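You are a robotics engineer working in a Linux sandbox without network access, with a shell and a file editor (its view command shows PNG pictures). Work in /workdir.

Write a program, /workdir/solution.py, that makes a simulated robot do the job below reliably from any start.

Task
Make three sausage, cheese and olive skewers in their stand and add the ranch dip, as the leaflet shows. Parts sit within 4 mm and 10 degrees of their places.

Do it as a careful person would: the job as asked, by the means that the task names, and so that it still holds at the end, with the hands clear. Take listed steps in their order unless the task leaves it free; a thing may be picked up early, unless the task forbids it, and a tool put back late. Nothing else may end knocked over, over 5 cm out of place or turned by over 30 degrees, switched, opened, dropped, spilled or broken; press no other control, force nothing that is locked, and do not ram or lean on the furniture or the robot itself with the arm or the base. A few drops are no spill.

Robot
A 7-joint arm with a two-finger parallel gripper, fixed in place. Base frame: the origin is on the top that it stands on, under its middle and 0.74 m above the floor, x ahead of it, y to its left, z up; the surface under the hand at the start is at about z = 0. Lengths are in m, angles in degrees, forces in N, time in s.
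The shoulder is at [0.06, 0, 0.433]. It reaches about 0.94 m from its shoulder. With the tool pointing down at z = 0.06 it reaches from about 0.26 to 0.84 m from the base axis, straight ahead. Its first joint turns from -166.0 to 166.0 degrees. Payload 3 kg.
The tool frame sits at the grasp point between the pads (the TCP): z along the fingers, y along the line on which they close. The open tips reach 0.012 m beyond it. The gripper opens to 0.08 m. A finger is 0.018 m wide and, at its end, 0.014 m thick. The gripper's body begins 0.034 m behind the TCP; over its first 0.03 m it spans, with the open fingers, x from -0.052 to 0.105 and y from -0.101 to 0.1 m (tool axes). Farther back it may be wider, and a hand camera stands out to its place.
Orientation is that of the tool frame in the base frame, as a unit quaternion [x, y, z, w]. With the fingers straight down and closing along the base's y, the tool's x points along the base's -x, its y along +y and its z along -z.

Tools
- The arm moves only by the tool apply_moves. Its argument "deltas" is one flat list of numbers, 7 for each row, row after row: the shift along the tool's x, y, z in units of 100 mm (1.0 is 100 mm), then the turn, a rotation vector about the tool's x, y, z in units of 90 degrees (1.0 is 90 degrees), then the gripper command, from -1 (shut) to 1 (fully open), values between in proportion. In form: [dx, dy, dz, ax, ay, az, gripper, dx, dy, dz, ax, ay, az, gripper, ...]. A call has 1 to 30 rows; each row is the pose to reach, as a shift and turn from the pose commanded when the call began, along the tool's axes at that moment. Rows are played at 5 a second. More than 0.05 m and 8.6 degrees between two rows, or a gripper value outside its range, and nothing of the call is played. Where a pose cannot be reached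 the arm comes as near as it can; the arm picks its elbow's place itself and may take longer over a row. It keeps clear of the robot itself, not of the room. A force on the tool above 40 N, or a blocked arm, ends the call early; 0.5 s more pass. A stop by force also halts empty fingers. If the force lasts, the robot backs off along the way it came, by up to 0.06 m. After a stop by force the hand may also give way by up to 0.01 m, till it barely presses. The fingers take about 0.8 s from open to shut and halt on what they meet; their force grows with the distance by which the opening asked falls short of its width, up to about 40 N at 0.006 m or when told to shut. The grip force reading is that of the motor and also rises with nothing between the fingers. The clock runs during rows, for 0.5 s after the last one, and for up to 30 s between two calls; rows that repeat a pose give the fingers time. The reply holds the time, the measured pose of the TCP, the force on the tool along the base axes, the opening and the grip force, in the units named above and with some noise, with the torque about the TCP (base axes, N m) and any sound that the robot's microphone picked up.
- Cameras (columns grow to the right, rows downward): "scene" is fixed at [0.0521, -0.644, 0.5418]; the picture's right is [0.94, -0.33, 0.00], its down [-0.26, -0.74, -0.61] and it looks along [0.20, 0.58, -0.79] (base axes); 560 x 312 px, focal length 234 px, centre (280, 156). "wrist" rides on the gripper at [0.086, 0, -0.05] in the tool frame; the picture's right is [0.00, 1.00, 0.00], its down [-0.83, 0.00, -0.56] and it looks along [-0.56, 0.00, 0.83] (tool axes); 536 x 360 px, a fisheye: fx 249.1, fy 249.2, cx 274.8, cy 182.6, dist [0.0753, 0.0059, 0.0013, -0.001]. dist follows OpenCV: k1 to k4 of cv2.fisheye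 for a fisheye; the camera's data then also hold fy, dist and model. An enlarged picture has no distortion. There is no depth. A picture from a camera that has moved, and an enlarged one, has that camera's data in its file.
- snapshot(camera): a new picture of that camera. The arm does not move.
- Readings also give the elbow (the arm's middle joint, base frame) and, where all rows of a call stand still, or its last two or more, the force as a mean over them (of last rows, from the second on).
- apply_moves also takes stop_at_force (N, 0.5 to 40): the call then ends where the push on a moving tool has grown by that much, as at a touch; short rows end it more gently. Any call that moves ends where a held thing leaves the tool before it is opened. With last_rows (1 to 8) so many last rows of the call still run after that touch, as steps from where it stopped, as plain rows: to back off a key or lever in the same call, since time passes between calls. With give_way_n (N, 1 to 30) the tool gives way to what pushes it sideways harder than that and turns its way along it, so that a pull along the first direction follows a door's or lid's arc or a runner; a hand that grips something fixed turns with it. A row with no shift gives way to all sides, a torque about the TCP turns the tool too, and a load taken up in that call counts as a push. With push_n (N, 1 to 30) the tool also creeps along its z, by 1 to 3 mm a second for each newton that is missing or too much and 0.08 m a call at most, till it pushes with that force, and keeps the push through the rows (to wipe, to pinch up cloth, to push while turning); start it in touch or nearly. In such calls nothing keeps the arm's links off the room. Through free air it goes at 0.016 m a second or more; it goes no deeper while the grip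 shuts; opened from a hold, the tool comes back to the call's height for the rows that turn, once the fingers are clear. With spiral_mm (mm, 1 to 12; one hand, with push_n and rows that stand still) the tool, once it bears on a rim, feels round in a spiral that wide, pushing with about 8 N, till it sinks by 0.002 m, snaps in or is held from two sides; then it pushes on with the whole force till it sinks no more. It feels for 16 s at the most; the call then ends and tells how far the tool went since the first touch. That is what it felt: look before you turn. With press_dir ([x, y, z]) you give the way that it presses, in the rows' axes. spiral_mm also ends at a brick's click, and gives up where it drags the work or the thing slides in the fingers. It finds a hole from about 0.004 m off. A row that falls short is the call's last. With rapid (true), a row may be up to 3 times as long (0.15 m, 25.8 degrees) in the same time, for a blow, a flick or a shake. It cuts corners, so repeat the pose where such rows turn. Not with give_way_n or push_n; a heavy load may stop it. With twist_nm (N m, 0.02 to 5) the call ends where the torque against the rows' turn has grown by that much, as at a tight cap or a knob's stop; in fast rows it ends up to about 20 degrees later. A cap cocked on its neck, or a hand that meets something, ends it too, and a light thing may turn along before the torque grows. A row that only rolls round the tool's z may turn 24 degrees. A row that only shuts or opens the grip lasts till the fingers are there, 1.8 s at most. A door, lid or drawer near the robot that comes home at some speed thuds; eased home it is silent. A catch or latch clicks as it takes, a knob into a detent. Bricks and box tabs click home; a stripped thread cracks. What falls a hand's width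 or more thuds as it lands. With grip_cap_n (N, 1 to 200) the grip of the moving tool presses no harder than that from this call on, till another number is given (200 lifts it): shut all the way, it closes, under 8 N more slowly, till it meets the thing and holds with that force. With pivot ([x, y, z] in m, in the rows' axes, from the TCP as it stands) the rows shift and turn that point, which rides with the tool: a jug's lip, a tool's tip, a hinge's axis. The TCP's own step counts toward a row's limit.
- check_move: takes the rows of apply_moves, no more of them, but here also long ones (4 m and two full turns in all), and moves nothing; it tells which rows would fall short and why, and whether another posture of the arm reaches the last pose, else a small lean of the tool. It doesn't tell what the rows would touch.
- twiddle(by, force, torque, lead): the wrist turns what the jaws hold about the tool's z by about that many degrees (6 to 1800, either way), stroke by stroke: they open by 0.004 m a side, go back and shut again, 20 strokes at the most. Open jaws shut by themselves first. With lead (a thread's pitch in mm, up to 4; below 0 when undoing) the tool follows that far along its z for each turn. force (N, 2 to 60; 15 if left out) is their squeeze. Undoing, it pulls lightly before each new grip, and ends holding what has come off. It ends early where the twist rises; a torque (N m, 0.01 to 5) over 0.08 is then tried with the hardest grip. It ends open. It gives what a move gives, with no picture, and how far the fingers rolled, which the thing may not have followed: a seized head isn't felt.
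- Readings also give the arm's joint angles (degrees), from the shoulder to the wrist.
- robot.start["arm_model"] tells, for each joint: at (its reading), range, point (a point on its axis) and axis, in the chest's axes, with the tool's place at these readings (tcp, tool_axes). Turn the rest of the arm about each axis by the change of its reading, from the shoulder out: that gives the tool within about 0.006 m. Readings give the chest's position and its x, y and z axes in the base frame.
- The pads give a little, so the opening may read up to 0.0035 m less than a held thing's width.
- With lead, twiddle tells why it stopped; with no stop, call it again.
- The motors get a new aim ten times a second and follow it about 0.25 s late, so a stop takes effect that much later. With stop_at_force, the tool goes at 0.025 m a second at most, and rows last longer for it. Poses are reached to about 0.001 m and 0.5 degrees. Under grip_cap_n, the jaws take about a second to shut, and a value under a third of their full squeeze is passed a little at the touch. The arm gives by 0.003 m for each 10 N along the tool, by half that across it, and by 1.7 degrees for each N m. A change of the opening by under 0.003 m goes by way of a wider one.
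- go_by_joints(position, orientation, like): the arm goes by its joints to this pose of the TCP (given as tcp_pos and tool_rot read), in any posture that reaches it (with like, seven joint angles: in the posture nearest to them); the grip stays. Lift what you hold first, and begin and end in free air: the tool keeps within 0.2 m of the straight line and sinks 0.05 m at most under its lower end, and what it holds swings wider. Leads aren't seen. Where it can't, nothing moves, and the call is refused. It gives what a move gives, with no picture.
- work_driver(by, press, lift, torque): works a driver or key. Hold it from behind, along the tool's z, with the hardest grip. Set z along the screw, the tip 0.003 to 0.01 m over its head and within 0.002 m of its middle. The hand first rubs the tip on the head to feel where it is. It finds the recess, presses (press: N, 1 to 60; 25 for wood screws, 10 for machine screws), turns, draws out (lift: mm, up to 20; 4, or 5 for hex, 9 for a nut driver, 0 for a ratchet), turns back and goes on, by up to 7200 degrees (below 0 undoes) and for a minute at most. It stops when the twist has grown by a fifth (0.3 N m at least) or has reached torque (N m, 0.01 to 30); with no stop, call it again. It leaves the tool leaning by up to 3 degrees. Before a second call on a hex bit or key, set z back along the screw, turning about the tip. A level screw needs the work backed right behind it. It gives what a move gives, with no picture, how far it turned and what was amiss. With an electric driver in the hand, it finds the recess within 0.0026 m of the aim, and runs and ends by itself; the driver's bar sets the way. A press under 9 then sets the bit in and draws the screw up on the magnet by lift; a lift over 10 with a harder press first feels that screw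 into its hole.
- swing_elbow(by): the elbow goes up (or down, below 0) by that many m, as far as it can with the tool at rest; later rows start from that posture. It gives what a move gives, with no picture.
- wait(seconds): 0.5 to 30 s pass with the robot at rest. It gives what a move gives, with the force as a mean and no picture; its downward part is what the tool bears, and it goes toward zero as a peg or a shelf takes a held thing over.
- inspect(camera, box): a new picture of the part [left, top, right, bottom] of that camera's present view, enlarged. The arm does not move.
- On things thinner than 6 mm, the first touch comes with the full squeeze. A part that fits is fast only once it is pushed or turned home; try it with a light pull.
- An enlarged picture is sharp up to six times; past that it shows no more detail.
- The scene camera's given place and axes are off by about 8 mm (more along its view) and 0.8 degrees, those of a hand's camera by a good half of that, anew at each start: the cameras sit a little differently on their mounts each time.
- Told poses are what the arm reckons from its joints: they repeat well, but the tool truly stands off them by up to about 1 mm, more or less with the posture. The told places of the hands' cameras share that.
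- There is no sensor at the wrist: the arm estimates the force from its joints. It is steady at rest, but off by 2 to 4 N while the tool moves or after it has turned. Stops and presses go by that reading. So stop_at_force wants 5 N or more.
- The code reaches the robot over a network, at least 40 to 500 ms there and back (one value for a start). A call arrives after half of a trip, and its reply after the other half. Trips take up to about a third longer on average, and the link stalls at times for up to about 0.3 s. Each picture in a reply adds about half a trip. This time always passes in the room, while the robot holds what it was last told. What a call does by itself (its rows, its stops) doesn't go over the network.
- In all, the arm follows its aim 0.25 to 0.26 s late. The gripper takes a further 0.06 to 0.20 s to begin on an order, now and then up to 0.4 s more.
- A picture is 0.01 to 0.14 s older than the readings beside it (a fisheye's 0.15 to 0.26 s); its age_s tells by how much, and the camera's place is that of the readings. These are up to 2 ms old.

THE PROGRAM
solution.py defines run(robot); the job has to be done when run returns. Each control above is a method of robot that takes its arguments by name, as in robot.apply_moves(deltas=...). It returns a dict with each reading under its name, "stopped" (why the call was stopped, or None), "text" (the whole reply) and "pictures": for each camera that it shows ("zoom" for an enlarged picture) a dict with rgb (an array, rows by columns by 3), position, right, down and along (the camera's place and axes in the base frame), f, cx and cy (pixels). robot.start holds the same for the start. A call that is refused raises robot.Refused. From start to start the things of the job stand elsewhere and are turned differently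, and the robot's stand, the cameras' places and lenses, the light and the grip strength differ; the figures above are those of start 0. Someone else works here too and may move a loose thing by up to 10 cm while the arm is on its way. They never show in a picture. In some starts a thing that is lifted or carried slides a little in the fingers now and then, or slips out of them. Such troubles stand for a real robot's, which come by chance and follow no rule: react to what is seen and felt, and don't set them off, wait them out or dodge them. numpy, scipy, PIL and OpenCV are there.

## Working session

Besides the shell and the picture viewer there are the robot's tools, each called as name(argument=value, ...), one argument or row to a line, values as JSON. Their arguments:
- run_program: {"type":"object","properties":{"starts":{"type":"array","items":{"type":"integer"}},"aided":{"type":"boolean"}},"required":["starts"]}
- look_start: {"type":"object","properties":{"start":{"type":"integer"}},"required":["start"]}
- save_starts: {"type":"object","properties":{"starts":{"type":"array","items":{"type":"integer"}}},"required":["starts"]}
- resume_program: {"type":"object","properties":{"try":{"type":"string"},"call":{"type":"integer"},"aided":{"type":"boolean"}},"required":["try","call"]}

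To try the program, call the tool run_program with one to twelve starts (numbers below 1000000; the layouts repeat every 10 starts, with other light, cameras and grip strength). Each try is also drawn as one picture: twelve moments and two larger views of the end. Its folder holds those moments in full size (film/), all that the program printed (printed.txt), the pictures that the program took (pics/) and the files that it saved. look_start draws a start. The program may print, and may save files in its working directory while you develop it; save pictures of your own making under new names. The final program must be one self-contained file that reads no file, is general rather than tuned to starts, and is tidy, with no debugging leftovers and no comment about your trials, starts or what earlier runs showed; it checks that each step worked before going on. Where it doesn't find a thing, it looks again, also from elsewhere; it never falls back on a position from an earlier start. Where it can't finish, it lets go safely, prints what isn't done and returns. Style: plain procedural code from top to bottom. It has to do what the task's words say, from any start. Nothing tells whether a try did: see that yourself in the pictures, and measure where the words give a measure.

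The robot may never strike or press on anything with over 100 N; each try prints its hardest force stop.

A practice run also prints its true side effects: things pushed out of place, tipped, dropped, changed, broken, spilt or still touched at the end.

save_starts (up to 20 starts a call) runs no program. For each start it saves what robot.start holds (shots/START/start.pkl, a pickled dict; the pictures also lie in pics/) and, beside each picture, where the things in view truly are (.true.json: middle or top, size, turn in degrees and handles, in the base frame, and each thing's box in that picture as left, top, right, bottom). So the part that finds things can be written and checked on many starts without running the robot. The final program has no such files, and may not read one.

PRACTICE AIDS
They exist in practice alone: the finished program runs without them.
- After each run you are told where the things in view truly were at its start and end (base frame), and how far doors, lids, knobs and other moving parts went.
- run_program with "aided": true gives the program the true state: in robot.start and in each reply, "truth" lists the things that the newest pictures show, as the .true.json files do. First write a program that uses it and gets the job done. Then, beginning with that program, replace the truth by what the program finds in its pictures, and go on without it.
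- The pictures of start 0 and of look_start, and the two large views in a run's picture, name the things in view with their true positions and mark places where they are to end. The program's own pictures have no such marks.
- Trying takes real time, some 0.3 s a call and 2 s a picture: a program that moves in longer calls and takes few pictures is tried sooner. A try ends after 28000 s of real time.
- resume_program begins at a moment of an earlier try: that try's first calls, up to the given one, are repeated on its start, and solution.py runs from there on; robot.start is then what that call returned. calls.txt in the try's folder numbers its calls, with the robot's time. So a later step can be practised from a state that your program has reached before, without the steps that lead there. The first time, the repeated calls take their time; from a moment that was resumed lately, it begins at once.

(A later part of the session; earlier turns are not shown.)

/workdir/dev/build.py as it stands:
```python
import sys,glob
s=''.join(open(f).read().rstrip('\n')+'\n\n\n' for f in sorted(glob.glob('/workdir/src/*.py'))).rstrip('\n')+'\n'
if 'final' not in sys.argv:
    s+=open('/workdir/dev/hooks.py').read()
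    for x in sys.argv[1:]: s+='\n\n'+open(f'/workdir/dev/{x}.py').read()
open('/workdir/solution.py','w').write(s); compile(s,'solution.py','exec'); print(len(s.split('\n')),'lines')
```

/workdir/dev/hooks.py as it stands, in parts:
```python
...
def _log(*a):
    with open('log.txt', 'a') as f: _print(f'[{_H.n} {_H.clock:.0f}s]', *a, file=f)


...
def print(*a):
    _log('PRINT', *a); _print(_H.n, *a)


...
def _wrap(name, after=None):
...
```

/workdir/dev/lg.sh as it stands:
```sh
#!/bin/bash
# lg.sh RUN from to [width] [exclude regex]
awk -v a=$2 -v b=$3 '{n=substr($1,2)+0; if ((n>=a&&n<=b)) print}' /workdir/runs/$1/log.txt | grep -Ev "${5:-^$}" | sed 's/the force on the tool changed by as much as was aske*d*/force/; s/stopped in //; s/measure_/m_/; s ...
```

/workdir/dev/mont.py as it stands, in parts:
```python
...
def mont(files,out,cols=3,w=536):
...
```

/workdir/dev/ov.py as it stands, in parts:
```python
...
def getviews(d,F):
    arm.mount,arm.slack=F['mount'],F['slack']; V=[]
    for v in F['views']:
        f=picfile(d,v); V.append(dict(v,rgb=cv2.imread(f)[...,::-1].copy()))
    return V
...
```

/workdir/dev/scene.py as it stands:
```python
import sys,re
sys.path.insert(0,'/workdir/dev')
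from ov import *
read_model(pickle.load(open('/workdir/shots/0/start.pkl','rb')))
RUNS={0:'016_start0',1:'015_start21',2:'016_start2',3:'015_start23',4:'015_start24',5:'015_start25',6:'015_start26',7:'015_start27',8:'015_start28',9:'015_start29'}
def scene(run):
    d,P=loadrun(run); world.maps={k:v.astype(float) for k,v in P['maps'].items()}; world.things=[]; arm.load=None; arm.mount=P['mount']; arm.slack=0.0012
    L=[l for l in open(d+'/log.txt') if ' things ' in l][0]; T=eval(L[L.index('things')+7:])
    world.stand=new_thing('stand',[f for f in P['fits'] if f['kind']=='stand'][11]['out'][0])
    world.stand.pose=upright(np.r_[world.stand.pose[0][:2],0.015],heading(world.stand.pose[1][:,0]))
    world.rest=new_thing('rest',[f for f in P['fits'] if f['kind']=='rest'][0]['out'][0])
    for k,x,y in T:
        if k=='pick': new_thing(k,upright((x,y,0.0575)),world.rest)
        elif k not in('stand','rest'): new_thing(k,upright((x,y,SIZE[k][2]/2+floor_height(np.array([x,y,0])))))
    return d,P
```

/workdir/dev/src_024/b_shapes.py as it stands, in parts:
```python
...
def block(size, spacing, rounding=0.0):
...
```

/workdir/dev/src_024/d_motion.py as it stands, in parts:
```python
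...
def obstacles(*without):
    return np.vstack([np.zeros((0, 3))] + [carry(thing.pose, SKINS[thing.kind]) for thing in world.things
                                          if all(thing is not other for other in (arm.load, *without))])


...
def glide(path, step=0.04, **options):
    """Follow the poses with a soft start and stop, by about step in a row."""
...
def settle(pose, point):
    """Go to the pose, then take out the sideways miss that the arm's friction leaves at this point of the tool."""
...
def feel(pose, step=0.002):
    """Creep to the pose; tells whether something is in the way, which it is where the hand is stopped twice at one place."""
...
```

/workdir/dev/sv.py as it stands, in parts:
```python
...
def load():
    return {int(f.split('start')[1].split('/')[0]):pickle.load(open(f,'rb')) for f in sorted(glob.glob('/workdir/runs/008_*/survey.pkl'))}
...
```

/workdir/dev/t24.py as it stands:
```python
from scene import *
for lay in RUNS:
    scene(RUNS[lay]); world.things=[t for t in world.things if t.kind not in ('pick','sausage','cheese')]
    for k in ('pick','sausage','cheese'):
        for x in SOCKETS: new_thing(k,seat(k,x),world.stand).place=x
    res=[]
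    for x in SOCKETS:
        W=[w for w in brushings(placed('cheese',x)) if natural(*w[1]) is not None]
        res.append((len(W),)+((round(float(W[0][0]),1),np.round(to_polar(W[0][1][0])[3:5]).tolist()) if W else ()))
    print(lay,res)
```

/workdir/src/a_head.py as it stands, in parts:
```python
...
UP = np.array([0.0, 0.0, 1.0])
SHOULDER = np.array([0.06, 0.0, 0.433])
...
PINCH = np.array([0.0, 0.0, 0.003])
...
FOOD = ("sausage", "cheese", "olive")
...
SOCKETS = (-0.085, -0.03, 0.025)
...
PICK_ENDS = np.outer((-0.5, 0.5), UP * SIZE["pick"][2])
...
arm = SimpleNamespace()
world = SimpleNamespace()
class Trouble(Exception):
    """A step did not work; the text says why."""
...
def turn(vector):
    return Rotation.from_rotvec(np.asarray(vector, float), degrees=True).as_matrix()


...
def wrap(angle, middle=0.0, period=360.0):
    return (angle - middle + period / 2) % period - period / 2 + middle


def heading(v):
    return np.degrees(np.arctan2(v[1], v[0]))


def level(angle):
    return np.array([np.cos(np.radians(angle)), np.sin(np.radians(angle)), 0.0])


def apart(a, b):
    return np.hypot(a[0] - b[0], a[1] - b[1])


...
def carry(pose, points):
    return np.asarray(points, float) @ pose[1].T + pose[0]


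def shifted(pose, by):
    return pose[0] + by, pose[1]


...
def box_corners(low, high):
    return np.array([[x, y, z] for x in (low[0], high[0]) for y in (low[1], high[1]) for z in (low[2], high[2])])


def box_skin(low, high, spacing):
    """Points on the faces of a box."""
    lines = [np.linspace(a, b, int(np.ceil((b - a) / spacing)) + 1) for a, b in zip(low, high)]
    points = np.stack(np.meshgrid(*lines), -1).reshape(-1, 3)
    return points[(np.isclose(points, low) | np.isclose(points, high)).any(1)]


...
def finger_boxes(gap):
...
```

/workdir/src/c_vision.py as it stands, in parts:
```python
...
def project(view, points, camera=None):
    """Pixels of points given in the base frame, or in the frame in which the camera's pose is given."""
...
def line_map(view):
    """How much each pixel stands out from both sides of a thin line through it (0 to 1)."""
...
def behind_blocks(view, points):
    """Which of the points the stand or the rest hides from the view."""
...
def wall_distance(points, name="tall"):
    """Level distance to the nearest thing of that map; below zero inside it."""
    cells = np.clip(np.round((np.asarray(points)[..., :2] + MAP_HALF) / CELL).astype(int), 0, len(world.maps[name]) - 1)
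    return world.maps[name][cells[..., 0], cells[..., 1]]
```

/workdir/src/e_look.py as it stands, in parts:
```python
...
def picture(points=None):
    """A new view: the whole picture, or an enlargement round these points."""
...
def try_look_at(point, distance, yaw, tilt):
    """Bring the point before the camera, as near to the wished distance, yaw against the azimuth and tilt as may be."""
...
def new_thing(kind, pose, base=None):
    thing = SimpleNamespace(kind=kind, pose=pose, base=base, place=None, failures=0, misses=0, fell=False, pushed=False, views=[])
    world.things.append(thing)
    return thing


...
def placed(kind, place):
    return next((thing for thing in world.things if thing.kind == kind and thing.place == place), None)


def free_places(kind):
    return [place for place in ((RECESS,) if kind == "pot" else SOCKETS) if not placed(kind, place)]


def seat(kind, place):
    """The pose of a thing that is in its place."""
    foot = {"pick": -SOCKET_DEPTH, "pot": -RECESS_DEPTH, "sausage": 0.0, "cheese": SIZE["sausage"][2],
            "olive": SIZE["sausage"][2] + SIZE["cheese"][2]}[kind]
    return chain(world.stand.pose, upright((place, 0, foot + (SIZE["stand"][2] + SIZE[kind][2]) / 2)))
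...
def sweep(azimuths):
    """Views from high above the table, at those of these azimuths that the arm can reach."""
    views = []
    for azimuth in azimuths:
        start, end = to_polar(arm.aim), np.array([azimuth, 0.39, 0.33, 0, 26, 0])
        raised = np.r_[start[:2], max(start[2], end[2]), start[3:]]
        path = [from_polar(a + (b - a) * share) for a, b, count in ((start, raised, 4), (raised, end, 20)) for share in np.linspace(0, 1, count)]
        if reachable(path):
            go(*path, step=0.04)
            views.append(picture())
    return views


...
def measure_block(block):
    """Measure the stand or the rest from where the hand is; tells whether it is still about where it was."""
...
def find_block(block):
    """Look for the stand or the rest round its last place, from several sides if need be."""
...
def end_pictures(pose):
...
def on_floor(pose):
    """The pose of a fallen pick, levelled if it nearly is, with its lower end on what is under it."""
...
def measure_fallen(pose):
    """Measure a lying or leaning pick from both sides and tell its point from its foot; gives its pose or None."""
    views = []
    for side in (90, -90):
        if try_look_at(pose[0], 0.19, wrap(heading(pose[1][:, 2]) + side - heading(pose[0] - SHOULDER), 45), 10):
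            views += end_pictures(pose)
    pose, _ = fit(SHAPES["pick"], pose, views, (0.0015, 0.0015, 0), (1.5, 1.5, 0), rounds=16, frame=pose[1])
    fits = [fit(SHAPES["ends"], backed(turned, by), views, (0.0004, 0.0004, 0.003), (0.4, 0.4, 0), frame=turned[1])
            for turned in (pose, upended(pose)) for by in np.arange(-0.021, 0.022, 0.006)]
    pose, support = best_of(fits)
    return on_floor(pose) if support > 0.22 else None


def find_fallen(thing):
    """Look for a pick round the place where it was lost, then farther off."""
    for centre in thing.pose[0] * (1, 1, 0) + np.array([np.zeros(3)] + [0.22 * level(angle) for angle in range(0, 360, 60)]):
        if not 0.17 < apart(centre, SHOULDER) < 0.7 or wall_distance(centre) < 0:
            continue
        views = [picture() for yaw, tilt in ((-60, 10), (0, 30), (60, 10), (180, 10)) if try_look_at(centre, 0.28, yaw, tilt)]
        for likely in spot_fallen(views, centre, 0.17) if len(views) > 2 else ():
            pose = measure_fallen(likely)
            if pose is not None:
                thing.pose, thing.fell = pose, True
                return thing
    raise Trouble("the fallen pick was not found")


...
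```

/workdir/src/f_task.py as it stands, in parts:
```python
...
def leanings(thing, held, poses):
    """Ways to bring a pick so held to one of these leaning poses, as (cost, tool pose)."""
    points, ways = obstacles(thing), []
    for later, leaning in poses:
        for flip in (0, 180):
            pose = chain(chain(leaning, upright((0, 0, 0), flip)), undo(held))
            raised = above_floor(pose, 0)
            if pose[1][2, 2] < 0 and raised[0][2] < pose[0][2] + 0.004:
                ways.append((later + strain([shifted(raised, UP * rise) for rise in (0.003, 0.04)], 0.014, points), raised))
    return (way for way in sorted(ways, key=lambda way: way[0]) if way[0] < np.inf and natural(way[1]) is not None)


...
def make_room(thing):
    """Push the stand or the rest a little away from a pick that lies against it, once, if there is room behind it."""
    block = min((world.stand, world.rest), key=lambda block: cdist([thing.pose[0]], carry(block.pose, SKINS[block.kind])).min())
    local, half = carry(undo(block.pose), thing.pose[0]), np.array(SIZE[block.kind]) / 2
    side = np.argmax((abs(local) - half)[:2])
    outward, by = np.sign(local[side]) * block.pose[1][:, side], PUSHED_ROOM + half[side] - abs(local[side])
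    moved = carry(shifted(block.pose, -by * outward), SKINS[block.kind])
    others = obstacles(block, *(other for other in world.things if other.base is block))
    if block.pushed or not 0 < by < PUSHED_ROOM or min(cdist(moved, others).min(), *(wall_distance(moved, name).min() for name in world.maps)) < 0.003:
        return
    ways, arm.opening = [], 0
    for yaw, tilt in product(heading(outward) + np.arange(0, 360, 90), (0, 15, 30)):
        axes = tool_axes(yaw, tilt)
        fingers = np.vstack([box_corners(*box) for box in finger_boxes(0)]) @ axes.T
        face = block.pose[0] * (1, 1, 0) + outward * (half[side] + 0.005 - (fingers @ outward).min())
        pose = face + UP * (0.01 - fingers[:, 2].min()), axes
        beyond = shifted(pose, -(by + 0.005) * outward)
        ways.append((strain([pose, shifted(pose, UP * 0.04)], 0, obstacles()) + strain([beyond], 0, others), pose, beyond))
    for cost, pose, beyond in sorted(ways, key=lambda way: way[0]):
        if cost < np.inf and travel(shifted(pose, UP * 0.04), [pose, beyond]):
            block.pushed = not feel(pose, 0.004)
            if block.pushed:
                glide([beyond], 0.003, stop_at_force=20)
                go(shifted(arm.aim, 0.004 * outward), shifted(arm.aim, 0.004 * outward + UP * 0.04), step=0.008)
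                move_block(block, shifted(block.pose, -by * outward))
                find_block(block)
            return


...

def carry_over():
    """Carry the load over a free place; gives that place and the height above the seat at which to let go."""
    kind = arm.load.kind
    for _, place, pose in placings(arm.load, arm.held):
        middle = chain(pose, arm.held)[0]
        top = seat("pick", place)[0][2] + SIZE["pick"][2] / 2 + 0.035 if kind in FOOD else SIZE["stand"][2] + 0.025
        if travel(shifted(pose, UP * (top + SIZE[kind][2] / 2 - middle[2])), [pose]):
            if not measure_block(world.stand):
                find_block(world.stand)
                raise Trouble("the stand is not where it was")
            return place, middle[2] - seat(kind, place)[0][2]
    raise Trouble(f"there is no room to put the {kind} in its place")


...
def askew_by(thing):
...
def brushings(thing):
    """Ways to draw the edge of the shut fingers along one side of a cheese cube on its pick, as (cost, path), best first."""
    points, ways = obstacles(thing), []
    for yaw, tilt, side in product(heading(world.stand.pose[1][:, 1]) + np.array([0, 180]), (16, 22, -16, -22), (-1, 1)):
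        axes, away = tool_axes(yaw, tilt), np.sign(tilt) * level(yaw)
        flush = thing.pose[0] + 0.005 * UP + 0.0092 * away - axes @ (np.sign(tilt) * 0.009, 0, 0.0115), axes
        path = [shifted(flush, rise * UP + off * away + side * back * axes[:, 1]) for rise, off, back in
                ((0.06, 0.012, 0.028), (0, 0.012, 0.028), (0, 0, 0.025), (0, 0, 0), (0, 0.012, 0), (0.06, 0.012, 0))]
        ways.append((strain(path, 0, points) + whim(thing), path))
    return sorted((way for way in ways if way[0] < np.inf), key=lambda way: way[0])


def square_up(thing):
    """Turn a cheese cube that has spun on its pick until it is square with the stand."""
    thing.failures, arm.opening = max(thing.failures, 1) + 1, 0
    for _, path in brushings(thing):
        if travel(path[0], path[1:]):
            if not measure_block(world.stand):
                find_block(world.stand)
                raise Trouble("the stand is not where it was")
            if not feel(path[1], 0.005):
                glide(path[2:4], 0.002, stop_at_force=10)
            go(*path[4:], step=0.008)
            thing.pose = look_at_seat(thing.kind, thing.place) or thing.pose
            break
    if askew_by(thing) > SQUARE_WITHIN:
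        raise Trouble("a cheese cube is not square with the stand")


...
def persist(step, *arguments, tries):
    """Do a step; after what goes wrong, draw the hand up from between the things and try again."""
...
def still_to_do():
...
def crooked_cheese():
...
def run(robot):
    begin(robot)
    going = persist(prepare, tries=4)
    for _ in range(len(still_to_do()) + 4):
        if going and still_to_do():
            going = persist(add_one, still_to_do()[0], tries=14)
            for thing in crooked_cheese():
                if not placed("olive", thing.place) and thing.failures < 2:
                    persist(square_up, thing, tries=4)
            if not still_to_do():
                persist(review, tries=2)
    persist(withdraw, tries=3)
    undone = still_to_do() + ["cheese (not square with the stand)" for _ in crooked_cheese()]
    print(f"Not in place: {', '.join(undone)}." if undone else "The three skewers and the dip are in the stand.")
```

```bash
cd /workdir; python3 - <<'E'
import sys; sys.path.insert(0,'dev'); from ed import *
sub('src/f_task.py',
('(16, 22, -16, -22), (-1, 1)):','(11, 16, 22, -16, -22), (-1, 1)):'),
('''    thing.failures, arm.opening = max(thing.failures, 1) + 1, 0
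''','''    thing.failures, arm.opening, known = max(thing.failures, 0) + 1, 0, thing.pose[0]
'''),
('''            if not measure_block(world.stand):
                find_block(world.stand)
                raise Trouble("the stand is not where it was")
            if not feel(path[1], 0.005):
''','''            confirm_stand()
            path = [shifted(pose, thing.pose[0] - known) for pose in path]
            if not feel(path[1], 0.005):
'''),
('''            if not measure_block(world.stand):
                find_block(world.stand)
                raise Trouble("the stand is not where it was")
            return place,''','''            confirm_stand()
            return place,'''),
('''def carry_over():
''','''def confirm_stand():
    if not measure_block(world.stand):
        find_block(world.stand)
        raise Trouble("the stand is not where it was")


def carry_over():
'''),
('''            going = persist(add_one, still_to_do()[0], tries=14)
            for thing in crooked_cheese():
                if not placed("olive", thing.place) and thing.failures < 2:
                    persist(square_up, thing, tries=4)
''','''            kind = still_to_do()[0]
            going = persist(add_one, kind, tries=14)
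            for thing in crooked_cheese() if kind == "cheese" and not free_places(kind) else ():
                persist(square_up, thing, tries=4)
'''))
E
cat > dev/x_spin.py <<'E'
# ---- dev: thread the cheese turned; stop after the cheese
ORDER = ('pick', 'sausage', 'cheese')
review = lambda: None
_aligned0 = aligned


def aligned(position):
    pose = _aligned0(position)
    if arm.load.kind != 'cheese': return pose
    spin = turn(UP * {3: 14, 2: -40, 1: -22}[len(free_places('cheese'))])
    return position + spin @ (pose[0] - position), spin @ pose[1]


_wrap('square_up', lambda out, t: _log('SQUARED', askew_by(t)))
_wrap('brushings', lambda out, t: _log('BRUSHINGS', len(out), askew_by(t), _P(out[0][1][3]) if out else None))
E
cd dev; python3 t24.py | head -3; cat t22.py; cd ..; dev/lg.sh 024_start43 0 140 170 "settle|measure_block|m_block" | tail -40
```

```text
0 [(0,), (16, 3.2, [-31.0, 22.0]), (14, 3.1, [-26.0, 22.0])]
1 [(4, 3.6, [35.0, 22.0]), (4, 3.6, [35.0, 22.0]), (7, 3.5, [53.0, -22.0])]
2 [(1, 4.9, [41.0, -16.0]), (3, 3.7, [47.0, -22.0]), (4, 3.5, [51.0, -22.0])]
from scene import *
import time
for run in sys.argv[1:]:
    d,P=scene(run); last=None
    for k,F in enumerate(P['fits']):
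        if F['caller']=='spot_fallen' and F['views'][0]['call']!=last:
            last=F['views'][0]['call']
            T=[t for v in F['views'] for t in v.get('truth') or [] if t['name']=='steel pick' and t['tilt']>20]
            S=[t for v in F['views'] for t in v.get('truth') or [] if t['name']=='skewer stand']
            if not T: continue
            V=getviews(d,F)
            aim=np.mean([camera_pose(v)[0]+camera_pose(v)[1][:,2]*camera_pose(v)[0][2]/-camera_pose(v)[1][2,2] for v in V],0)
            if apart(aim,T[0]['centre'])>0.13: continue
            if S: world.stand.pose=upright(S[0]['centre'],S[0]['yaw'])
            t0=time.time(); out=spot_fallen(V,aim,0.17)
            print(run,k,len(V),'hidden',[int(behind_blocks(v,np.array(T[0]['centre']))) for v in V],[np.round((o[0]-T[0]['centre'])*1000).astype(int).tolist() for o in out],'old',np.round((F['out'][0][0]-T[0]['centre'])*1000),round(time.time()-t0,1),flush=True)
            if k>420: break
41 calibrated True [ 9.2 -2.5 -4.7] [-0.08 -0.21 -0.04]
41 things [('rest', 0.325, -0.118), ('pick', 0.36, -0.138), ('pick', 0.325, -0.118), ('pick', 0.291, -0.098), ('sausage', 0.42, 0.185), ('sausage', 0.38, 0.127), ('sausag
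42 BY JOINTS [ 6. 11. 0. 160. 0. -1. -181.] [5.5, 10.4, 0.6, 160.5, -0.3, -1.1, -180.5] [0.461 0.044 0.174]
47 fit#14 fit_pick tip s=0.54 at [ 0.36 -0.1381 0.0575] d=0.0 t 2.0 err [ 0. -0.1 -0.5] tilt 2
47 GRASPS pick [ 0.36 -0.138 0.057] 40 [[329.834, 10.0, 0.0, 0.0], [314.834, 10.0, 0.0, 0.0]]
50 fit#16 fit_pick tip s=0.34 at [ 0.36 -0.1381 0.0575] d=0.0 t 2.0 err [ 0. -0.1 -0.5] tilt 2
50 fit#17 m_again tip s=0.42 at [ 0.36 -0.1375 0.0575] d=0.6 t 2.0 err [ 0. 0.5 -0.5] tilt 2
56 HELD [-0.0149 0.0003 0.0854] fit#24 s=0.60 t 0.3 err [ 0.2 0.2 -1.1] tilt 0
56 TOOK pick [-24.331, 0.33, 0.136, -5.938, 10.08, -0.11] [50.7, 32.3, -60.8, 155.0, 62.3, 36.1, -37.8] 0.0027
60 LET GO pick [0.4989 0.0424 0.0536] tcp z 0.0865
61 INJECTED WALL DROP
61 PRINT Trouble: injected.
63 BY JOINTS [ -1. 13. 7. 152. 16. 12. -60.] [-1.8, 12.5, 7.2, 151.6, 15.5, 11.9, -60.2] [0.493 0.035 0.176]
75 fit#25 spot_fallen pick s=0.38 at [ 0.4339 -0.0341 0.013 ] d=4.1 t 91.2 err [-39.1 -44.1 11. ] tilt 90
75 SPOT FALLEN [[0.434, -0.034, 0.013]]
80 BY JOINTS [ 24. 24. -29. 160. -27. -9. -106.] [23.8, 23.8, -31.1, 159.1, -35.3, -8.5, -98.8] [ 0.428 -0.031 0.117]
84 FALLEN None fit#31 s=0.18 t 90.4 err [-41.7 -51.3 7.5] tilt 90 | fit#36 s=0.17 t 90.0 err [-42.2 -51.1 7.9] true yaw -40.0 tilt 90
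96 fit#43 spot_fallen pick s=0.37 at [0.2749 0.248 0.0121] d=3.7 t 76.3 err [-15.1 346. -45.9] tilt 2
96 SPOT FALLEN [[0.275, 0.248, 0.012]]
106 FALLEN None fit#50 s=0.14 t 77.1 err [ -8.7 353.8 -49.2] tilt 2 | fit#60 s=0.13 t 103.3 err [-28.7 329. -42.1] true yaw -30.0 tilt 2
111 BY JOINTS [-13. 7. 0. 158. 28. 53. 12.] [-12.8, 6.7, 0.0, 157.4, 28.1, 53.6, 11.7] [ 0.325 -0.005 0.177]
120 fit#61 spot_fallen pick s=0.50 at [0.2129 0.1865 0.0084] d=3.2 t 98.2 err [-77.1 284.5 -49.6] tilt 2
120 fit#62 spot_fallen pick s=0.36 at [0.2177 0.1792 0.0251] d=1.1 t 84.0 err [-72.3 277.2 -32.9] tilt 2
120 SPOT FALLEN [[0.213, 0.187, 0.008], [0.218, 0.179, 0.025]]
128 FALLEN None fit#65 s=0.12 t 97.0 err [-68.7 294.8 -51.2] tilt 2 | fit#79 s=0.12 t 82.9 err [-63.4 299.7 -52.2] true yaw -30.0 tilt 2
136 FALLEN None fit#84 s=0.09 t 84.2 err [-74.9 279.7 -31.9] tilt 2 | fit#93 s=0.11 t 95.8 err [-74.5 280.2 -32.2] true yaw -30.0 tilt 2
```

```bash
cd /workdir/dev; cat > t25.py <<'E'
from scene import *
d,P=scene('024_start43'); F=P['fits'][25]; V=getviews(d,F)
T=[t for v in F['views'] for t in v.get('truth') or [] if t['name']=='steel pick' and t['tilt']>20][0]; print(T)
out=[]
for v in V:
    c=project(v,np.array(T['centre'])); x,y=c.astype(int)
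    L=line_map(v)
    for im in (v['rgb'][...,::-1],np.dstack([(L*255).astype(np.uint8)]*3)):
        out.append(np.pad(im,((80,80),(80,80),(0,0)))[y:y+160,x:x+160].copy())
mont(out[::2]+out[1::2],'/workdir/pics/m.png',4,360)
scene(RUNS[0]); world.things=[t for t in world.things if t.kind not in ('pick','sausage','cheese')]
for k in ('pick','sausage','cheese'):
    for x in SOCKETS: new_thing(k,seat(k,x),world.stand).place=x
print(wall_distance(seat('cheese',SOCKETS[0])[0]), world.stand.pose[0], [ (o,wall_distance(seat('cheese',SOCKETS[0])[0]+0.1*level(o)).round(3)) for o in range(0,360,45)])
E
python3 t25.py
```

```text
{'name': 'steel pick', 'centre': [0.473, 0.01, 0.002], 'size': [0.004, 0.003, 0.105], 'yaw': -40.0, 'tilt': 90, 'foot_top_z': [0.0, 0.004]}
0.0574951171875 [ 0.33477827 -0.38715693  0.015     ] [(0, np.float64(-0.043)), (45, np.float64(-0.012)), (90, np.float64(0.06)), (135, np.float64(0.13)), (180, np.float64(0.157)), (225, np.float64(0.123)), (270, np.float64(0.053)), (315, np.float64(-0.016))]
```

View /workdir/pics/m.png

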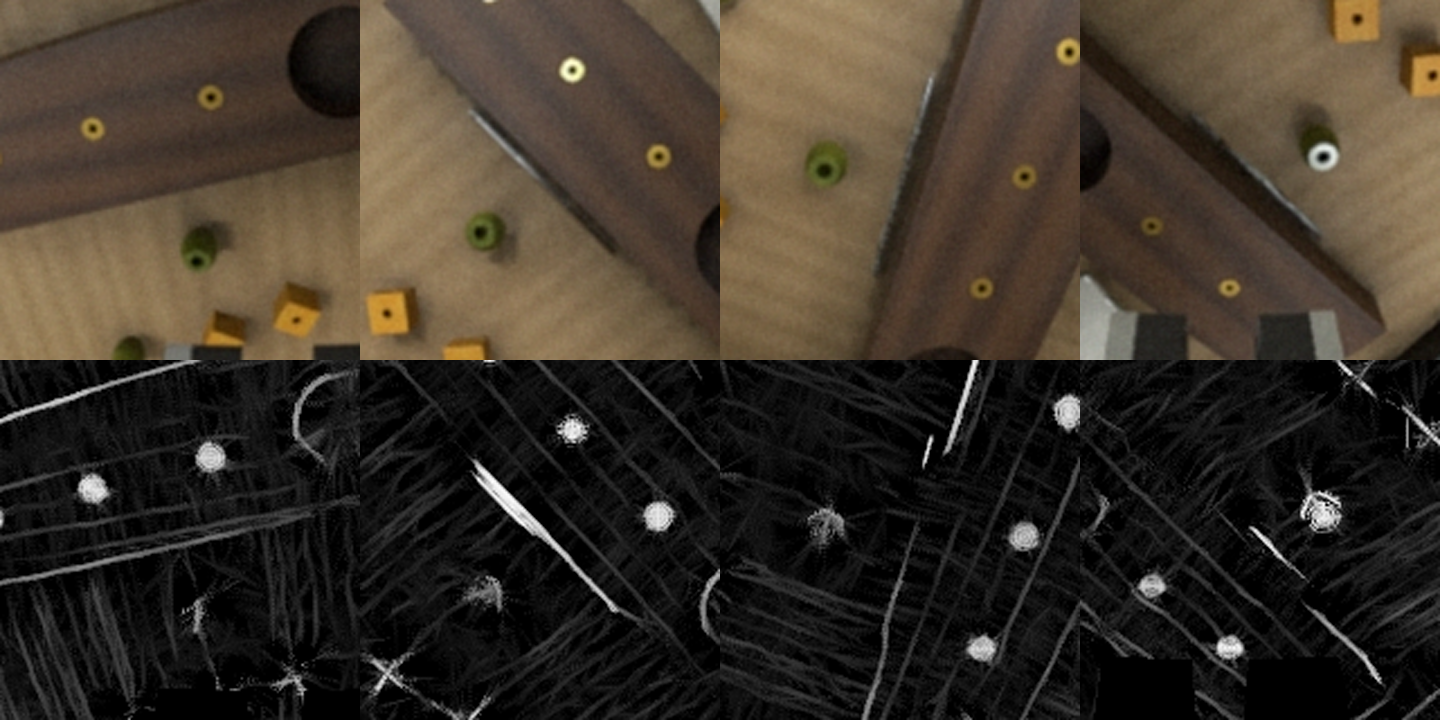

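```bash
cd /workdir; python3 - <<'E'
import sys; sys.path.insert(0,'dev'); from ed import *
sub('src/f_task.py',
('product(heading(world.stand.pose[1][:, 1]) + np.array([0, 180]), (11,','product(heading(world.stand.pose[1][:, 1]) + np.arange(0, 360, 90), (11,'),
('''    others = obstacles(block, *(other for other in world.things if other.base is block))
''','''    others = obstacles(block, *(other for other in world.things if other.base is block or other.kind in FOOD))
'''),
('''        fingers = np.vstack([box_corners(*box) for box in finger_boxes(0)]) @ axes.T
        face = block.pose[0] * (1, 1, 0) + outward * (half[side] + 0.005 - (fingers @ outward).min())
        pose = face + UP * (0.01 - fingers[:, 2].min()), axes
''','''        fingers = np.vstack([box_skin(*box, 0.004) for box in finger_boxes(0)]) @ axes.T
        height = 2 * half[2] - 0.012 - fingers[:, 2].min()
        front = (fingers[fingers[:, 2] + height < 2 * half[2] + 0.003] @ outward).min()
        pose = block.pose[0] * (1, 1, 0) + outward * (half[side] + 0.005 - front) + UP * height, axes
'''))
sub('src/e_look.py',
('''    views = []
    for side in (90, -90):
        if try_look_at(pose[0], 0.19, wrap(heading(pose[1][:, 2]) + side - heading(pose[0] - SHOULDER), 45), 10):
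            views += end_pictures(pose)
''','''    views = []
    for side, tilt in ((90, 10), (-90, 10), (90, 30), (0, 20), (180, 20)):
        if len(views) < 4 and try_look_at(pose[0], 0.19, wrap(heading(pose[1][:, 2]) + side - heading(pose[0] - SHOULDER), 45), tilt):
            views += [view for view, end in zip(end_pictures(pose), carry(pose, PICK_ENDS)) if not behind_blocks(view, end)]
'''),
('return on_floor(pose) if support > 0.22 else None','return on_floor(pose) if support > 0.26 else None'),
('''    """Look for a pick round the place where it was lost, then farther off."""
    for centre in thing.pose[0] * (1, 1, 0) + np.array([np.zeros(3)] + [0.22 * level(angle) for angle in range(0, 360, 60)]):
        if not 0.17 < apart(centre, SHOULDER) < 0.7 or wall_distance(centre) < 0:
            continue
        views = [picture() for yaw, tilt in ((-60, 10), (0, 30), (60, 10), (180, 10)) if try_look_at(centre, 0.28, yaw, tilt)]
''','''    """Look for a pick round the place where it was lost, from closer by, then farther off; each search takes other angles."""
    looks = [(0, 0, 0.28), (0, 0, 0.21)] + [(0.22, angle, 0.28) for angle in range(0, 360, 60)]
    for off, angle, distance in looks:
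        centre, more = thing.pose[0] * (1, 1, 0) + off * level(angle), 23 * thing.failures + 45 * (distance < 0.25)
        if not 0.17 < apart(centre, SHOULDER) < 0.7 or wall_distance(centre) < 0:
            continue
        views = [picture() for yaw, tilt in ((-60, 10), (0, 30), (60, 10), (150, 20)) if try_look_at(centre, distance, yaw + more % 60 - 20, tilt)]
'''))
E
cd dev; python3 t24.py | head -2; cd ..; python3 dev/build.py x_spin
```

```text
0 [(0,), (16, 3.2, [-31.0, 22.0]), (18, 3.1, [-26.0, 22.0])]
1 [(4, 3.6, [35.0, 22.0]), (4, 3.6, [35.0, 22.0]), (15, 3.1, [-37.0, 22.0])]
1976 lines
```

run_program(
  starts=[53,54],
  aided=true,
)

```text
start 53: the program ran to its end; ended at 665 s after 372 calls; force stops 0; side effects: none; picture: runs/026_start53/film.png
truly, at the start (base frame, m): skewer stand middle [0.441, 0.045, 0.015], turned 50.0 degrees; sausage slice middle [0.241, 0.024, 0.015], turned -77.0 degrees; cheese cube middle [0.544, -0.059, 0.01], turned -79.0 degrees; green olive middle [0.482, -0.336, 0.012], turned -126.0 degrees; steel pick middle [0.291, -0.098, 0.058], turned -30.0 degrees; sausage slice middle [0.42, 0.185, 0.008], turned -148.0 degrees; cheese cube middle [0.566, -0.018, 0.01], turned -168.0 degrees; green olive middle [0.499, -0.014, 0.012], turned -146.0 degrees; steel pick middle [0.325, -0.118, 0.058], turned -30.0 degrees; sausage slice middle [0.376, 0.13, 0.015], turned 158.0 degrees; cheese cube middle [0.283, 0.089, 0.017], turned 100.0 degrees; green olive middle [0.507, -0.106, 0.012], turned 168.0 degrees; steel pick middle [0.36, -0.138, 0.058], turned -30.0 degrees; ranch pot middle [0.354, -0.254, 0.02], turned 26.0 degrees; pick rest middle [0.326, -0.117, 0.013], turned -30.0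 degrees; narrow tasting plate middle [0.602, -0.122, 0.004], turned -45.0 degrees
truly, at the end (base frame, m): skewer stand middle [0.441, 0.046, 0.015], turned 50.0 degrees; sausage slice middle [0.422, 0.024, 0.038], turned -42.0 degrees; cheese cube middle [0.457, 0.067, 0.056], turned -44.0 degrees; green olive middle [0.482, -0.336, 0.012], turned -126.0 degrees; steel pick middle [0.457, 0.067, 0.061], turned -5.0 degrees; sausage slice middle [0.458, 0.066, 0.038], turned -96.0 degrees; cheese cube middle [0.387, -0.017, 0.056], turned 48.0 degrees; green olive middle [0.499, -0.014, 0.012], turned -146.0 degrees; sausage slice middle [0.386, -0.018, 0.038], turned -8.0 degrees; cheese cube middle [0.422, 0.025, 0.056], turned 50.0 degrees; green olive middle [0.507, -0.106, 0.012], turned 168.0 degrees; steel pick middle [0.387, -0.017, 0.061], turned -2.0 degrees; ranch pot middle [0.354, -0.254, 0.02], turned 26.0 degrees; skewer leaflet middle [0.639, 0.186, 0.133], turned -45.0 degrees; long tasting plate middle [0.289, 0.087, 0.004], turned -53.0 degrees; pick rest middle [0.326, -0.115, 0.013], turned -30.0 degrees
289 Trouble: the cheese did not go onto the pick.
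372 The three skewers and the dip are in the stand.

start 54: the program ran to its end; ended at 708 s after 378 calls; force stops 0; side effects: none; picture: runs/026_start54/film.png
truly, at the start (base frame, m): skewer stand middle [0.338, -0.334, 0.015], turned -97.0 degrees; sausage slice middle [0.097, -0.293, 0.008], turned 157.0 degrees; cheese cube middle [0.442, -0.09, 0.01], turned 36.0 degrees; green olive middle [0.203, -0.468, 0.012], turned 146.0 degrees; steel pick middle [0.164, -0.247, 0.058], turned -90.0 degrees; sausage slice middle [0.43, -0.23, 0.008], turned -98.0 degrees; cheese cube middle [0.442, -0.377, 0.01], turned 145.0 degrees; green olive middle [0.23, -0.281, 0.012], turned -120.0 degrees; steel pick middle [0.164, -0.287, 0.058], turned -90.0 degrees; sausage slice middle [0.261, -0.105, 0.015], turned 169.0 degrees; cheese cube middle [0.185, -0.174, 0.017], turned -155.0 degrees; green olive middle [0.391, -0.611, 0.012], turned -167.0 degrees; steel pick middle [0.164, -0.327, 0.058], turned -90.0 degrees; ranch pot middle [0.14, -0.557, 0.02], turned -168.0 degrees; skewer leaflet middle [0.583, -0.306, 0.133], turned -90.0 degrees; narrow tasting plate middle [0.34, -0.512, 0.004], turned -90.0 degrees
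truly, at the end (base frame, m): skewer stand middle [0.336, -0.332, 0.015], turned -96.0 degrees; sausage slice middle [0.333, -0.356, 0.038], turned -162.0 degrees; cheese cube middle [0.332, -0.355, 0.056], turned 173.0 degrees; green olive middle [0.203, -0.468, 0.012], turned 146.0 degrees; steel pick middle [0.332, -0.355, 0.061], turned -61.0 degrees; sausage slice middle [0.345, -0.247, 0.038], turned -77.0 degrees; cheese cube middle [0.344, -0.246, 0.056], turned -98.0 degrees; green olive middle [0.23, -0.281, 0.012], turned -120.0 degrees; steel pick middle [0.338, -0.304, 0.061], turned -74.0 degrees; sausage slice middle [0.339, -0.303, 0.038], turned -90.0 degrees; cheese cube middle [0.338, -0.304, 0.056], turned 84.0 degrees; green olive middle [0.391, -0.611, 0.012], turned -167.0 degrees; steel pick middle [0.344, -0.246, 0.06], turned -23.0 degrees; ranch pot middle [0.14, -0.557, 0.02], turned -168.0 degrees; pick rest middle [0.166, -0.286, 0.013], turned -90.0 degrees; skewer leaflet middle [0.583, -0.306, 0.133], turned -90.0 degrees
315 Trouble: a cheese cube is not square with the stand.
326 Trouble: a cheese cube is not square with the stand.
336 Trouble: a cheese cube is not square with the stand.
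367 Trouble: a cheese cube is not square with the stand.
378 The three skewers and the dip are in the stand.
```

```bash
cd /workdir; grep -h "fit_seated cheese\|BRUSH\|SQUARED\|PRINT\|stop:" runs/026_start53/log.txt | cut -c1-190 | tail -22; echo; dev/lg.sh 026_start54 290 380 175 "BY JOINTS" | grep -v "m_block stand" ; dev/lg.sh 026_start53 275 300 175 "BY JOINTS"
```

```text
[66 143s]   stop: stopped in row 22: the force on the tool changed by as much as was ask [0.3872, -0.0194, 0.0941] F [0.2, 0.3, -0.3] gap 0.0027
[67 144s]   stop: stopped in row 4: the force on the tool changed by as much as was aske [0.3874, -0.0195, 0.0941] F [0.3, 0.8, 0.1] gap 0.0027
[93 185s]   stop: stopped in row 7: the force on the tool changed by as much as was aske [0.4236, 0.0223, 0.1159] F [-2.2, 0.6, -0.5] gap 0.0027
[94 186s]   stop: stopped in row 4: the force on the tool changed by as much as was aske [0.4236, 0.0224, 0.1159] F [0.9, -0.6, 0.4] gap 0.0027
[101 200s]   stop: stopped in row 22: the force on the tool changed by as much as was ask [0.4229, 0.0229, 0.094] F [-0.5, 0.6, 1.6] gap 0.0027
[102 201s]   stop: stopped in row 5: the force on the tool changed by as much as was aske [0.4234, 0.023, 0.094] F [-1.4, -1.6, -1.6] gap 0.0027
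[127 240s]   stop: stopped in row 12: the force on the tool changed by as much as was ask [0.4598, 0.0648, 0.128] F [-0.4, 0.7, 1.2] gap 0.0024
[128 242s]   stop: stopped in row 4: the force on the tool changed by as much as was aske [0.459, 0.0647, 0.128] F [-0.1, -0.3, 1.1] gap 0.0024
[134 254s]   stop: stopped in row 20: the force on the tool changed by as much as was ask [0.4593, 0.0647, 0.1061] F [-0.3, 2.0, -1.7] gap 0.0024
[135 255s]   stop: stopped in row 3: the force on the tool changed by as much as was aske [0.4594, 0.0648, 0.106] F [0.1, 0.3, 1.5] gap 0.0024
[287 513s]   stop: stopped in row 8: the force on the tool changed by as much as was aske [0.4208, 0.0253, 0.1292] F [0.7, 1.0, 1.7] gap 0.0198
[288 514s]   stop: stopped in row 5: the force on the tool changed by as much as was aske [0.421, 0.0249, 0.1291] F [0.8, -1.6, 1.6] gap 0.0198
[289 516s] PRINT Trouble: the cheese did not go onto the pick.
[341 596s] BRUSHINGS 12 39.20874800005046 [6.332, 0.348, 0.067, 133.941, 22.0, 0.0]
[351 617s] SQUARED 0.4251691352303908
[351 617s] BRUSHINGS 13 14.098979639579277 [-5.327, 0.347, 0.067, -34.43, 22.0, 0.0]
[361 639s] SQUARED 2.1786419081409534
[361 639s] BRUSHINGS 16 22.951770240619688 [7.087, 0.418, 0.067, -46.983, 22.0, 0.0]
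[371 661s] SQUARED 3.826955143710869
[372 665s] PRINT The three skewers and the dip are in the stand.

295 fit#211 fit_pick tip s=0.48 at [ 0.3333 -0.3595 0.0605] d=0.1 t 0.4 err [-1.7 -0.5 -0.5] tilt 0
297 fit#214 m_held cheese hand s=0.51 at [0.001 0.0008 0.0082] d=0.0 t 0.6 err [-1.5 -0.1 -1.1] tilt 1
298 settle miss [-0.2 -0.2 0.2]
302 LET GO cheese [ 0.3343 -0.3587 0.0736] tcp z 0.0805
304 BRUSHINGS 14 23.310199827323785 [-54.716, 0.435, 0.068, 47.404, -22.0, 0.0]
315 PRINT Trouble: a cheese cube is not square with the stand.
316 BRUSHINGS 16 13.96149641003403 [-54.573, 0.468, 0.068, 137.195, -22.0, -0.0]
326 PRINT Trouble: a cheese cube is not square with the stand.
326 BRUSHINGS 14 16.43147318354613 [-54.707, 0.434, 0.067, 47.454, -22.0, 0.0]
336 PRINT Trouble: a cheese cube is not square with the stand.
337 BRUSHINGS 14 25.47703837803175 [-50.825, 0.467, 0.068, 43.423, 16.0, 0.0]
347 SQUARED 0.7209388673928459
347 BRUSHINGS 6 39.410267904327384 [-45.566, 0.43, 0.069, 38.247, 16.0, 0.0]
357 SQUARED 0.03620916123321649
357 BRUSHINGS 16 13.634983137728767 [-38.168, 0.368, 0.067, 120.76, 22.0, 0.0]
367 PRINT Trouble: a cheese cube is not square with the stand.
367 BRUSHINGS 14 6.321343922216045 [-43.341, 0.363, 0.067, 36.074, -22.0, 0.0]
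377 SQUARED 1.485026851838299
378 PRINT The three skewers and the dip are in the stand.
378 cpu 146 joints [-32.4, -6.4, -14.6, 157.9, -2.9, 28.1, -108.2]
280 fit#184 fit_pick tip s=0.52 at [0.4225 0.0243 0.0605] d=0.0 t 1.8 err [ 1.5 1.3 -0.5] tilt 1
282 fit#187 m_held cheese hand s=0.49 at [-0.0006 0.0013 0.0083] d=0.0 t 0.4 err [ 1.6 1.2 -2.5] tilt 2
286 settle miss [-0.2 0.7 0.5]
287 stop: row 8: force [0.4208, 0.0253, 0.1292] F [0.7, 1.0, 1.7] gap 0.0198
288 stop: row 5: force [0.421, 0.0249, 0.1291] F [0.8, -1.6, 1.6] gap 0.0198
289 PRINT Trouble: the cheese did not go onto the pick.
293 fit#188 m_block stand s=0.59 at [0.4419 0.0466 0.015 ] d=0.3 t 0.0 err [0.9 1.6 0. ] tilt 0
293 OVER [-0.03 0.0176] [3.411, 0.363, 0.166, -42.769, 11.618, 0.111] [-2.4, 8.7, 5.0, 156.0, 16.9, 24.9, 26.0]
299 fit#190 fit_pick tip s=0.46 at [0.4222 0.0235 0.0605] d=0.0 t 1.7 err [ 1.2 1.5 -0.5] tilt 2
```

```bash
cd /workdir; python3 - <<'E'
import sys; sys.path.insert(0,'dev'); from ed import *
sub('src/f_task.py',
('''    points, ways = obstacles(thing), []
    for yaw, tilt, side in product(''','''    points, ways, near = obstacles(thing), [], 0.009 - 0.0005 * thing.failures
    for yaw, tilt, side in product('''),
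('0.005 * UP + 0.0092 * away','0.005 * UP + near * away'),
('''                glide(path[2:4], 0.002, stop_at_force=10)
''','''                settle(path[2], PINCH)
                glide([shifted(arm.aim, path[3][0] - path[2][0])], 0.002, stop_at_force=10)
'''),
('persist(square_up, thing, tries=4)','persist(square_up, thing, tries=5)'))
E
python3 dev/build.py x_wall
```

```text
1997 lines
```

run_program(
  starts=[45,48],
  aided=true,
)

```text
start 45: the program crashed; ended at 305 s after 155 calls; force stops 0; side effects: none; picture: runs/027_start45/film.png
truly, at the start (base frame, m): skewer stand middle [0.329, -0.29, 0.015], turned -87.0 degrees; sausage slice middle [0.348, -0.06, 0.015], turned 122.0 degrees; cheese cube middle [0.351, -0.131, 0.01], turned 158.0 degrees; green olive middle [0.432, -0.539, 0.012], turned -58.0 degrees; sausage slice middle [0.441, -0.195, 0.008], turned 36.0 degrees; cheese cube middle [0.232, -0.378, 0.01], turned 178.0 degrees; green olive middle [0.128, -0.184, 0.012], turned 83.0 degrees; sausage slice middle [0.465, -0.008, 0.008], turned 156.0 degrees; cheese cube middle [0.445, -0.12, 0.01], turned 157.0 degrees; green olive middle [0.085, -0.285, 0.012], turned 123.0 degrees; ranch pot middle [0.434, -0.38, 0.02], turned -118.0 degrees; brass thumb screw middle [0.395, 0.075, 0.024], turned 90.0 degrees; lifting knob middle [0.335, 0.075, 0.023], turned 90.0 degrees; lever grip middle [0.347, 0.149, 0.019], turned -90.0 degrees; long tasting plate middle [0.314, -0.038, 0.004], turned -90.0 degrees; lever pad middle [0.275, 0.075, 0.015], turned 90.0 degrees
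truly, at the end (base frame, m): skewer stand middle [0.329, -0.29, 0.015], turned -87.0 degrees; sausage slice middle [0.348, -0.06, 0.015], turned 122.0 degrees; cheese cube middle [0.351, -0.131, 0.01], turned 158.0 degrees; green olive middle [0.432, -0.539, 0.012], turned -58.0 degrees; steel pick middle [0.195, -0.233, 0.058], turned -96.0 degrees; sausage slice middle [0.441, -0.195, 0.008], turned 36.0 degrees; cheese cube middle [0.232, -0.378, 0.01], turned 178.0 degrees; green olive middle [0.128, -0.184, 0.012], turned 83.0 degrees; steel pick middle [0.19, -0.273, 0.058], turned -96.0 degrees; sausage slice middle [0.465, -0.008, 0.008], turned 156.0 degrees; cheese cube middle [0.445, -0.12, 0.01], turned 157.0 degrees; green olive middle [0.085, -0.285, 0.012], turned 123.0 degrees; steel pick middle [0.376, -0.282, 0.002], turned 1.0 degrees; ranch pot middle [0.434, -0.38, 0.02], turned -118.0 degrees; pick rest middle [0.192, -0.273, 0.013], turned -96.0 degrees; skewer leaflet middle [0.584, -0.27, 0.133], turned -90.0 degrees
61 Trouble: injected.
Traceback (most recent call last):
  File "solution.py", line 1956, in run
    _run0(_Robot(robot))
    ~~~~~^^^^^^^^^^^^^^^
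  File "solution.py", line 1852, in run
    going = persist(add_one, kind, tries=14)
  File "solution.py", line 1831, in persist
    step(*arguments)
    ~~~~^^^^^^^^^^^^
  File "solution.py", line 1796, in add_one
    take(find_pick() if kind == "pick" else find_piece(kind))
         ~~~~~~~~~^^
  File "solution.py", line 1278, in find_pick
    return find_fallen(thing)
  File "solution.py", line 1246, in find_fallen
    pose = measure_fallen(likely)
  File "solution.py", line 1931, in g
    out = f(*a, **k)
  File "solution.py", line 1230, in measure_fallen
    pose, _ = fit(SHAPES["pick"], pose, views, (0.0015, 0.0015, 0), (1.5, 1.5, 0), rounds=16, frame=pose[1])
              ~~~^^^^^^^^^^^^^^^^^^^^^^^^^^^^^^^^^^^^^^^^^^^^^^^^^^^^^^^^^^^^^^^^^^^^^^^^^^^^^^^^^^^^^^^^^^^
  File "solution.py", line 1917, in fit
    T = [t for t in views[-1].get('truth') or [] if t['name'] == _NAMES.get(kind)]
                    ~~~~~^^^^
IndexError: list index out of range

start 48: the program ran to its end; ended at 800 s after 386 calls; force stops 1, the hardest at 40 N; side effects: none; picture: runs/027_start48/film.png
truly, at the start (base frame, m): skewer stand middle [0.325, -0.32, 0.015], turned -90.0 degrees; sausage slice middle [0.25, -0.23, 0.008], turned -132.0 degrees; cheese cube middle [0.408, -0.367, 0.01], turned 105.0 degrees; green olive middle [0.146, -0.497, 0.012], turned -87.0 degrees; steel pick middle [0.171, -0.258, 0.058], turned -86.0 degrees; sausage slice middle [0.08, -0.312, 0.008], turned -179.0 degrees; cheese cube middle [0.226, -0.37, 0.01], turned 98.0 degrees; green olive middle [0.44, -0.439, 0.012], turned -29.0 degrees; steel pick middle [0.174, -0.298, 0.058], turned -86.0 degrees; sausage slice middle [0.447, -0.21, 0.008], turned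 -136.0 degrees; cheese cube middle [0.448, -0.394, 0.01], turned -179.0 degrees; green olive middle [0.15, -0.4, 0.012], turned -162.0 degrees; steel pick middle [0.176, -0.338, 0.058], turned -86.0 degrees; ranch pot middle [0.059, -0.448, 0.02], turned -157.0 degrees; pick rest middle [0.176, -0.298, 0.013], turned -86.0 degrees; narrow tasting plate middle [0.34, -0.512, 0.004], turned -90.0 degrees
truly, at the end (base frame, m): skewer stand middle [0.292, -0.321, 0.015], turned -90.0 degrees; sausage slice middle [0.237, -0.231, 0.008], turned -133.0 degrees; cheese cube middle [0.408, -0.367, 0.01], turned 105.0 degrees; green olive middle [0.146, -0.497, 0.012], turned -87.0 degrees; steel pick middle [0.292, -0.346, 0.061], turned 101.0 degrees; cheese cube middle [0.226, -0.37, 0.01], turned 98.0 degrees; green olive middle [0.44, -0.439, 0.012], turned -29.0 degrees; steel pick middle [0.292, -0.291, 0.061], turned -60.0 degrees; sausage slice middle [0.447, -0.21, 0.008], turned -136.0 degrees; cheese cube middle [0.448, -0.394, 0.01], turned -179.0 degrees; green olive middle [0.15, -0.4, 0.012], turned -162.0 degrees; steel pick middle [0.291, -0.236, 0.061], turned 94.0 degrees; pick rest middle [0.202, -0.296, 0.013], turned -86.0 degrees; narrow tasting plate middle [0.34, -0.512, 0.004], turned -90.0 degrees; skewer leaflet middle [0.584, -0.32, 0.133], turned -90.0 degrees; long tasting plate middle [0.305, -0.105, 0.004], turned -90.0 degrees
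61 Trouble: injected.
103 Trouble: there was no room to grasp the pick.
241 Trouble: injected.
278 Trouble: there was no room to grasp the pick.
386 The three skewers and the dip are in the stand.
```

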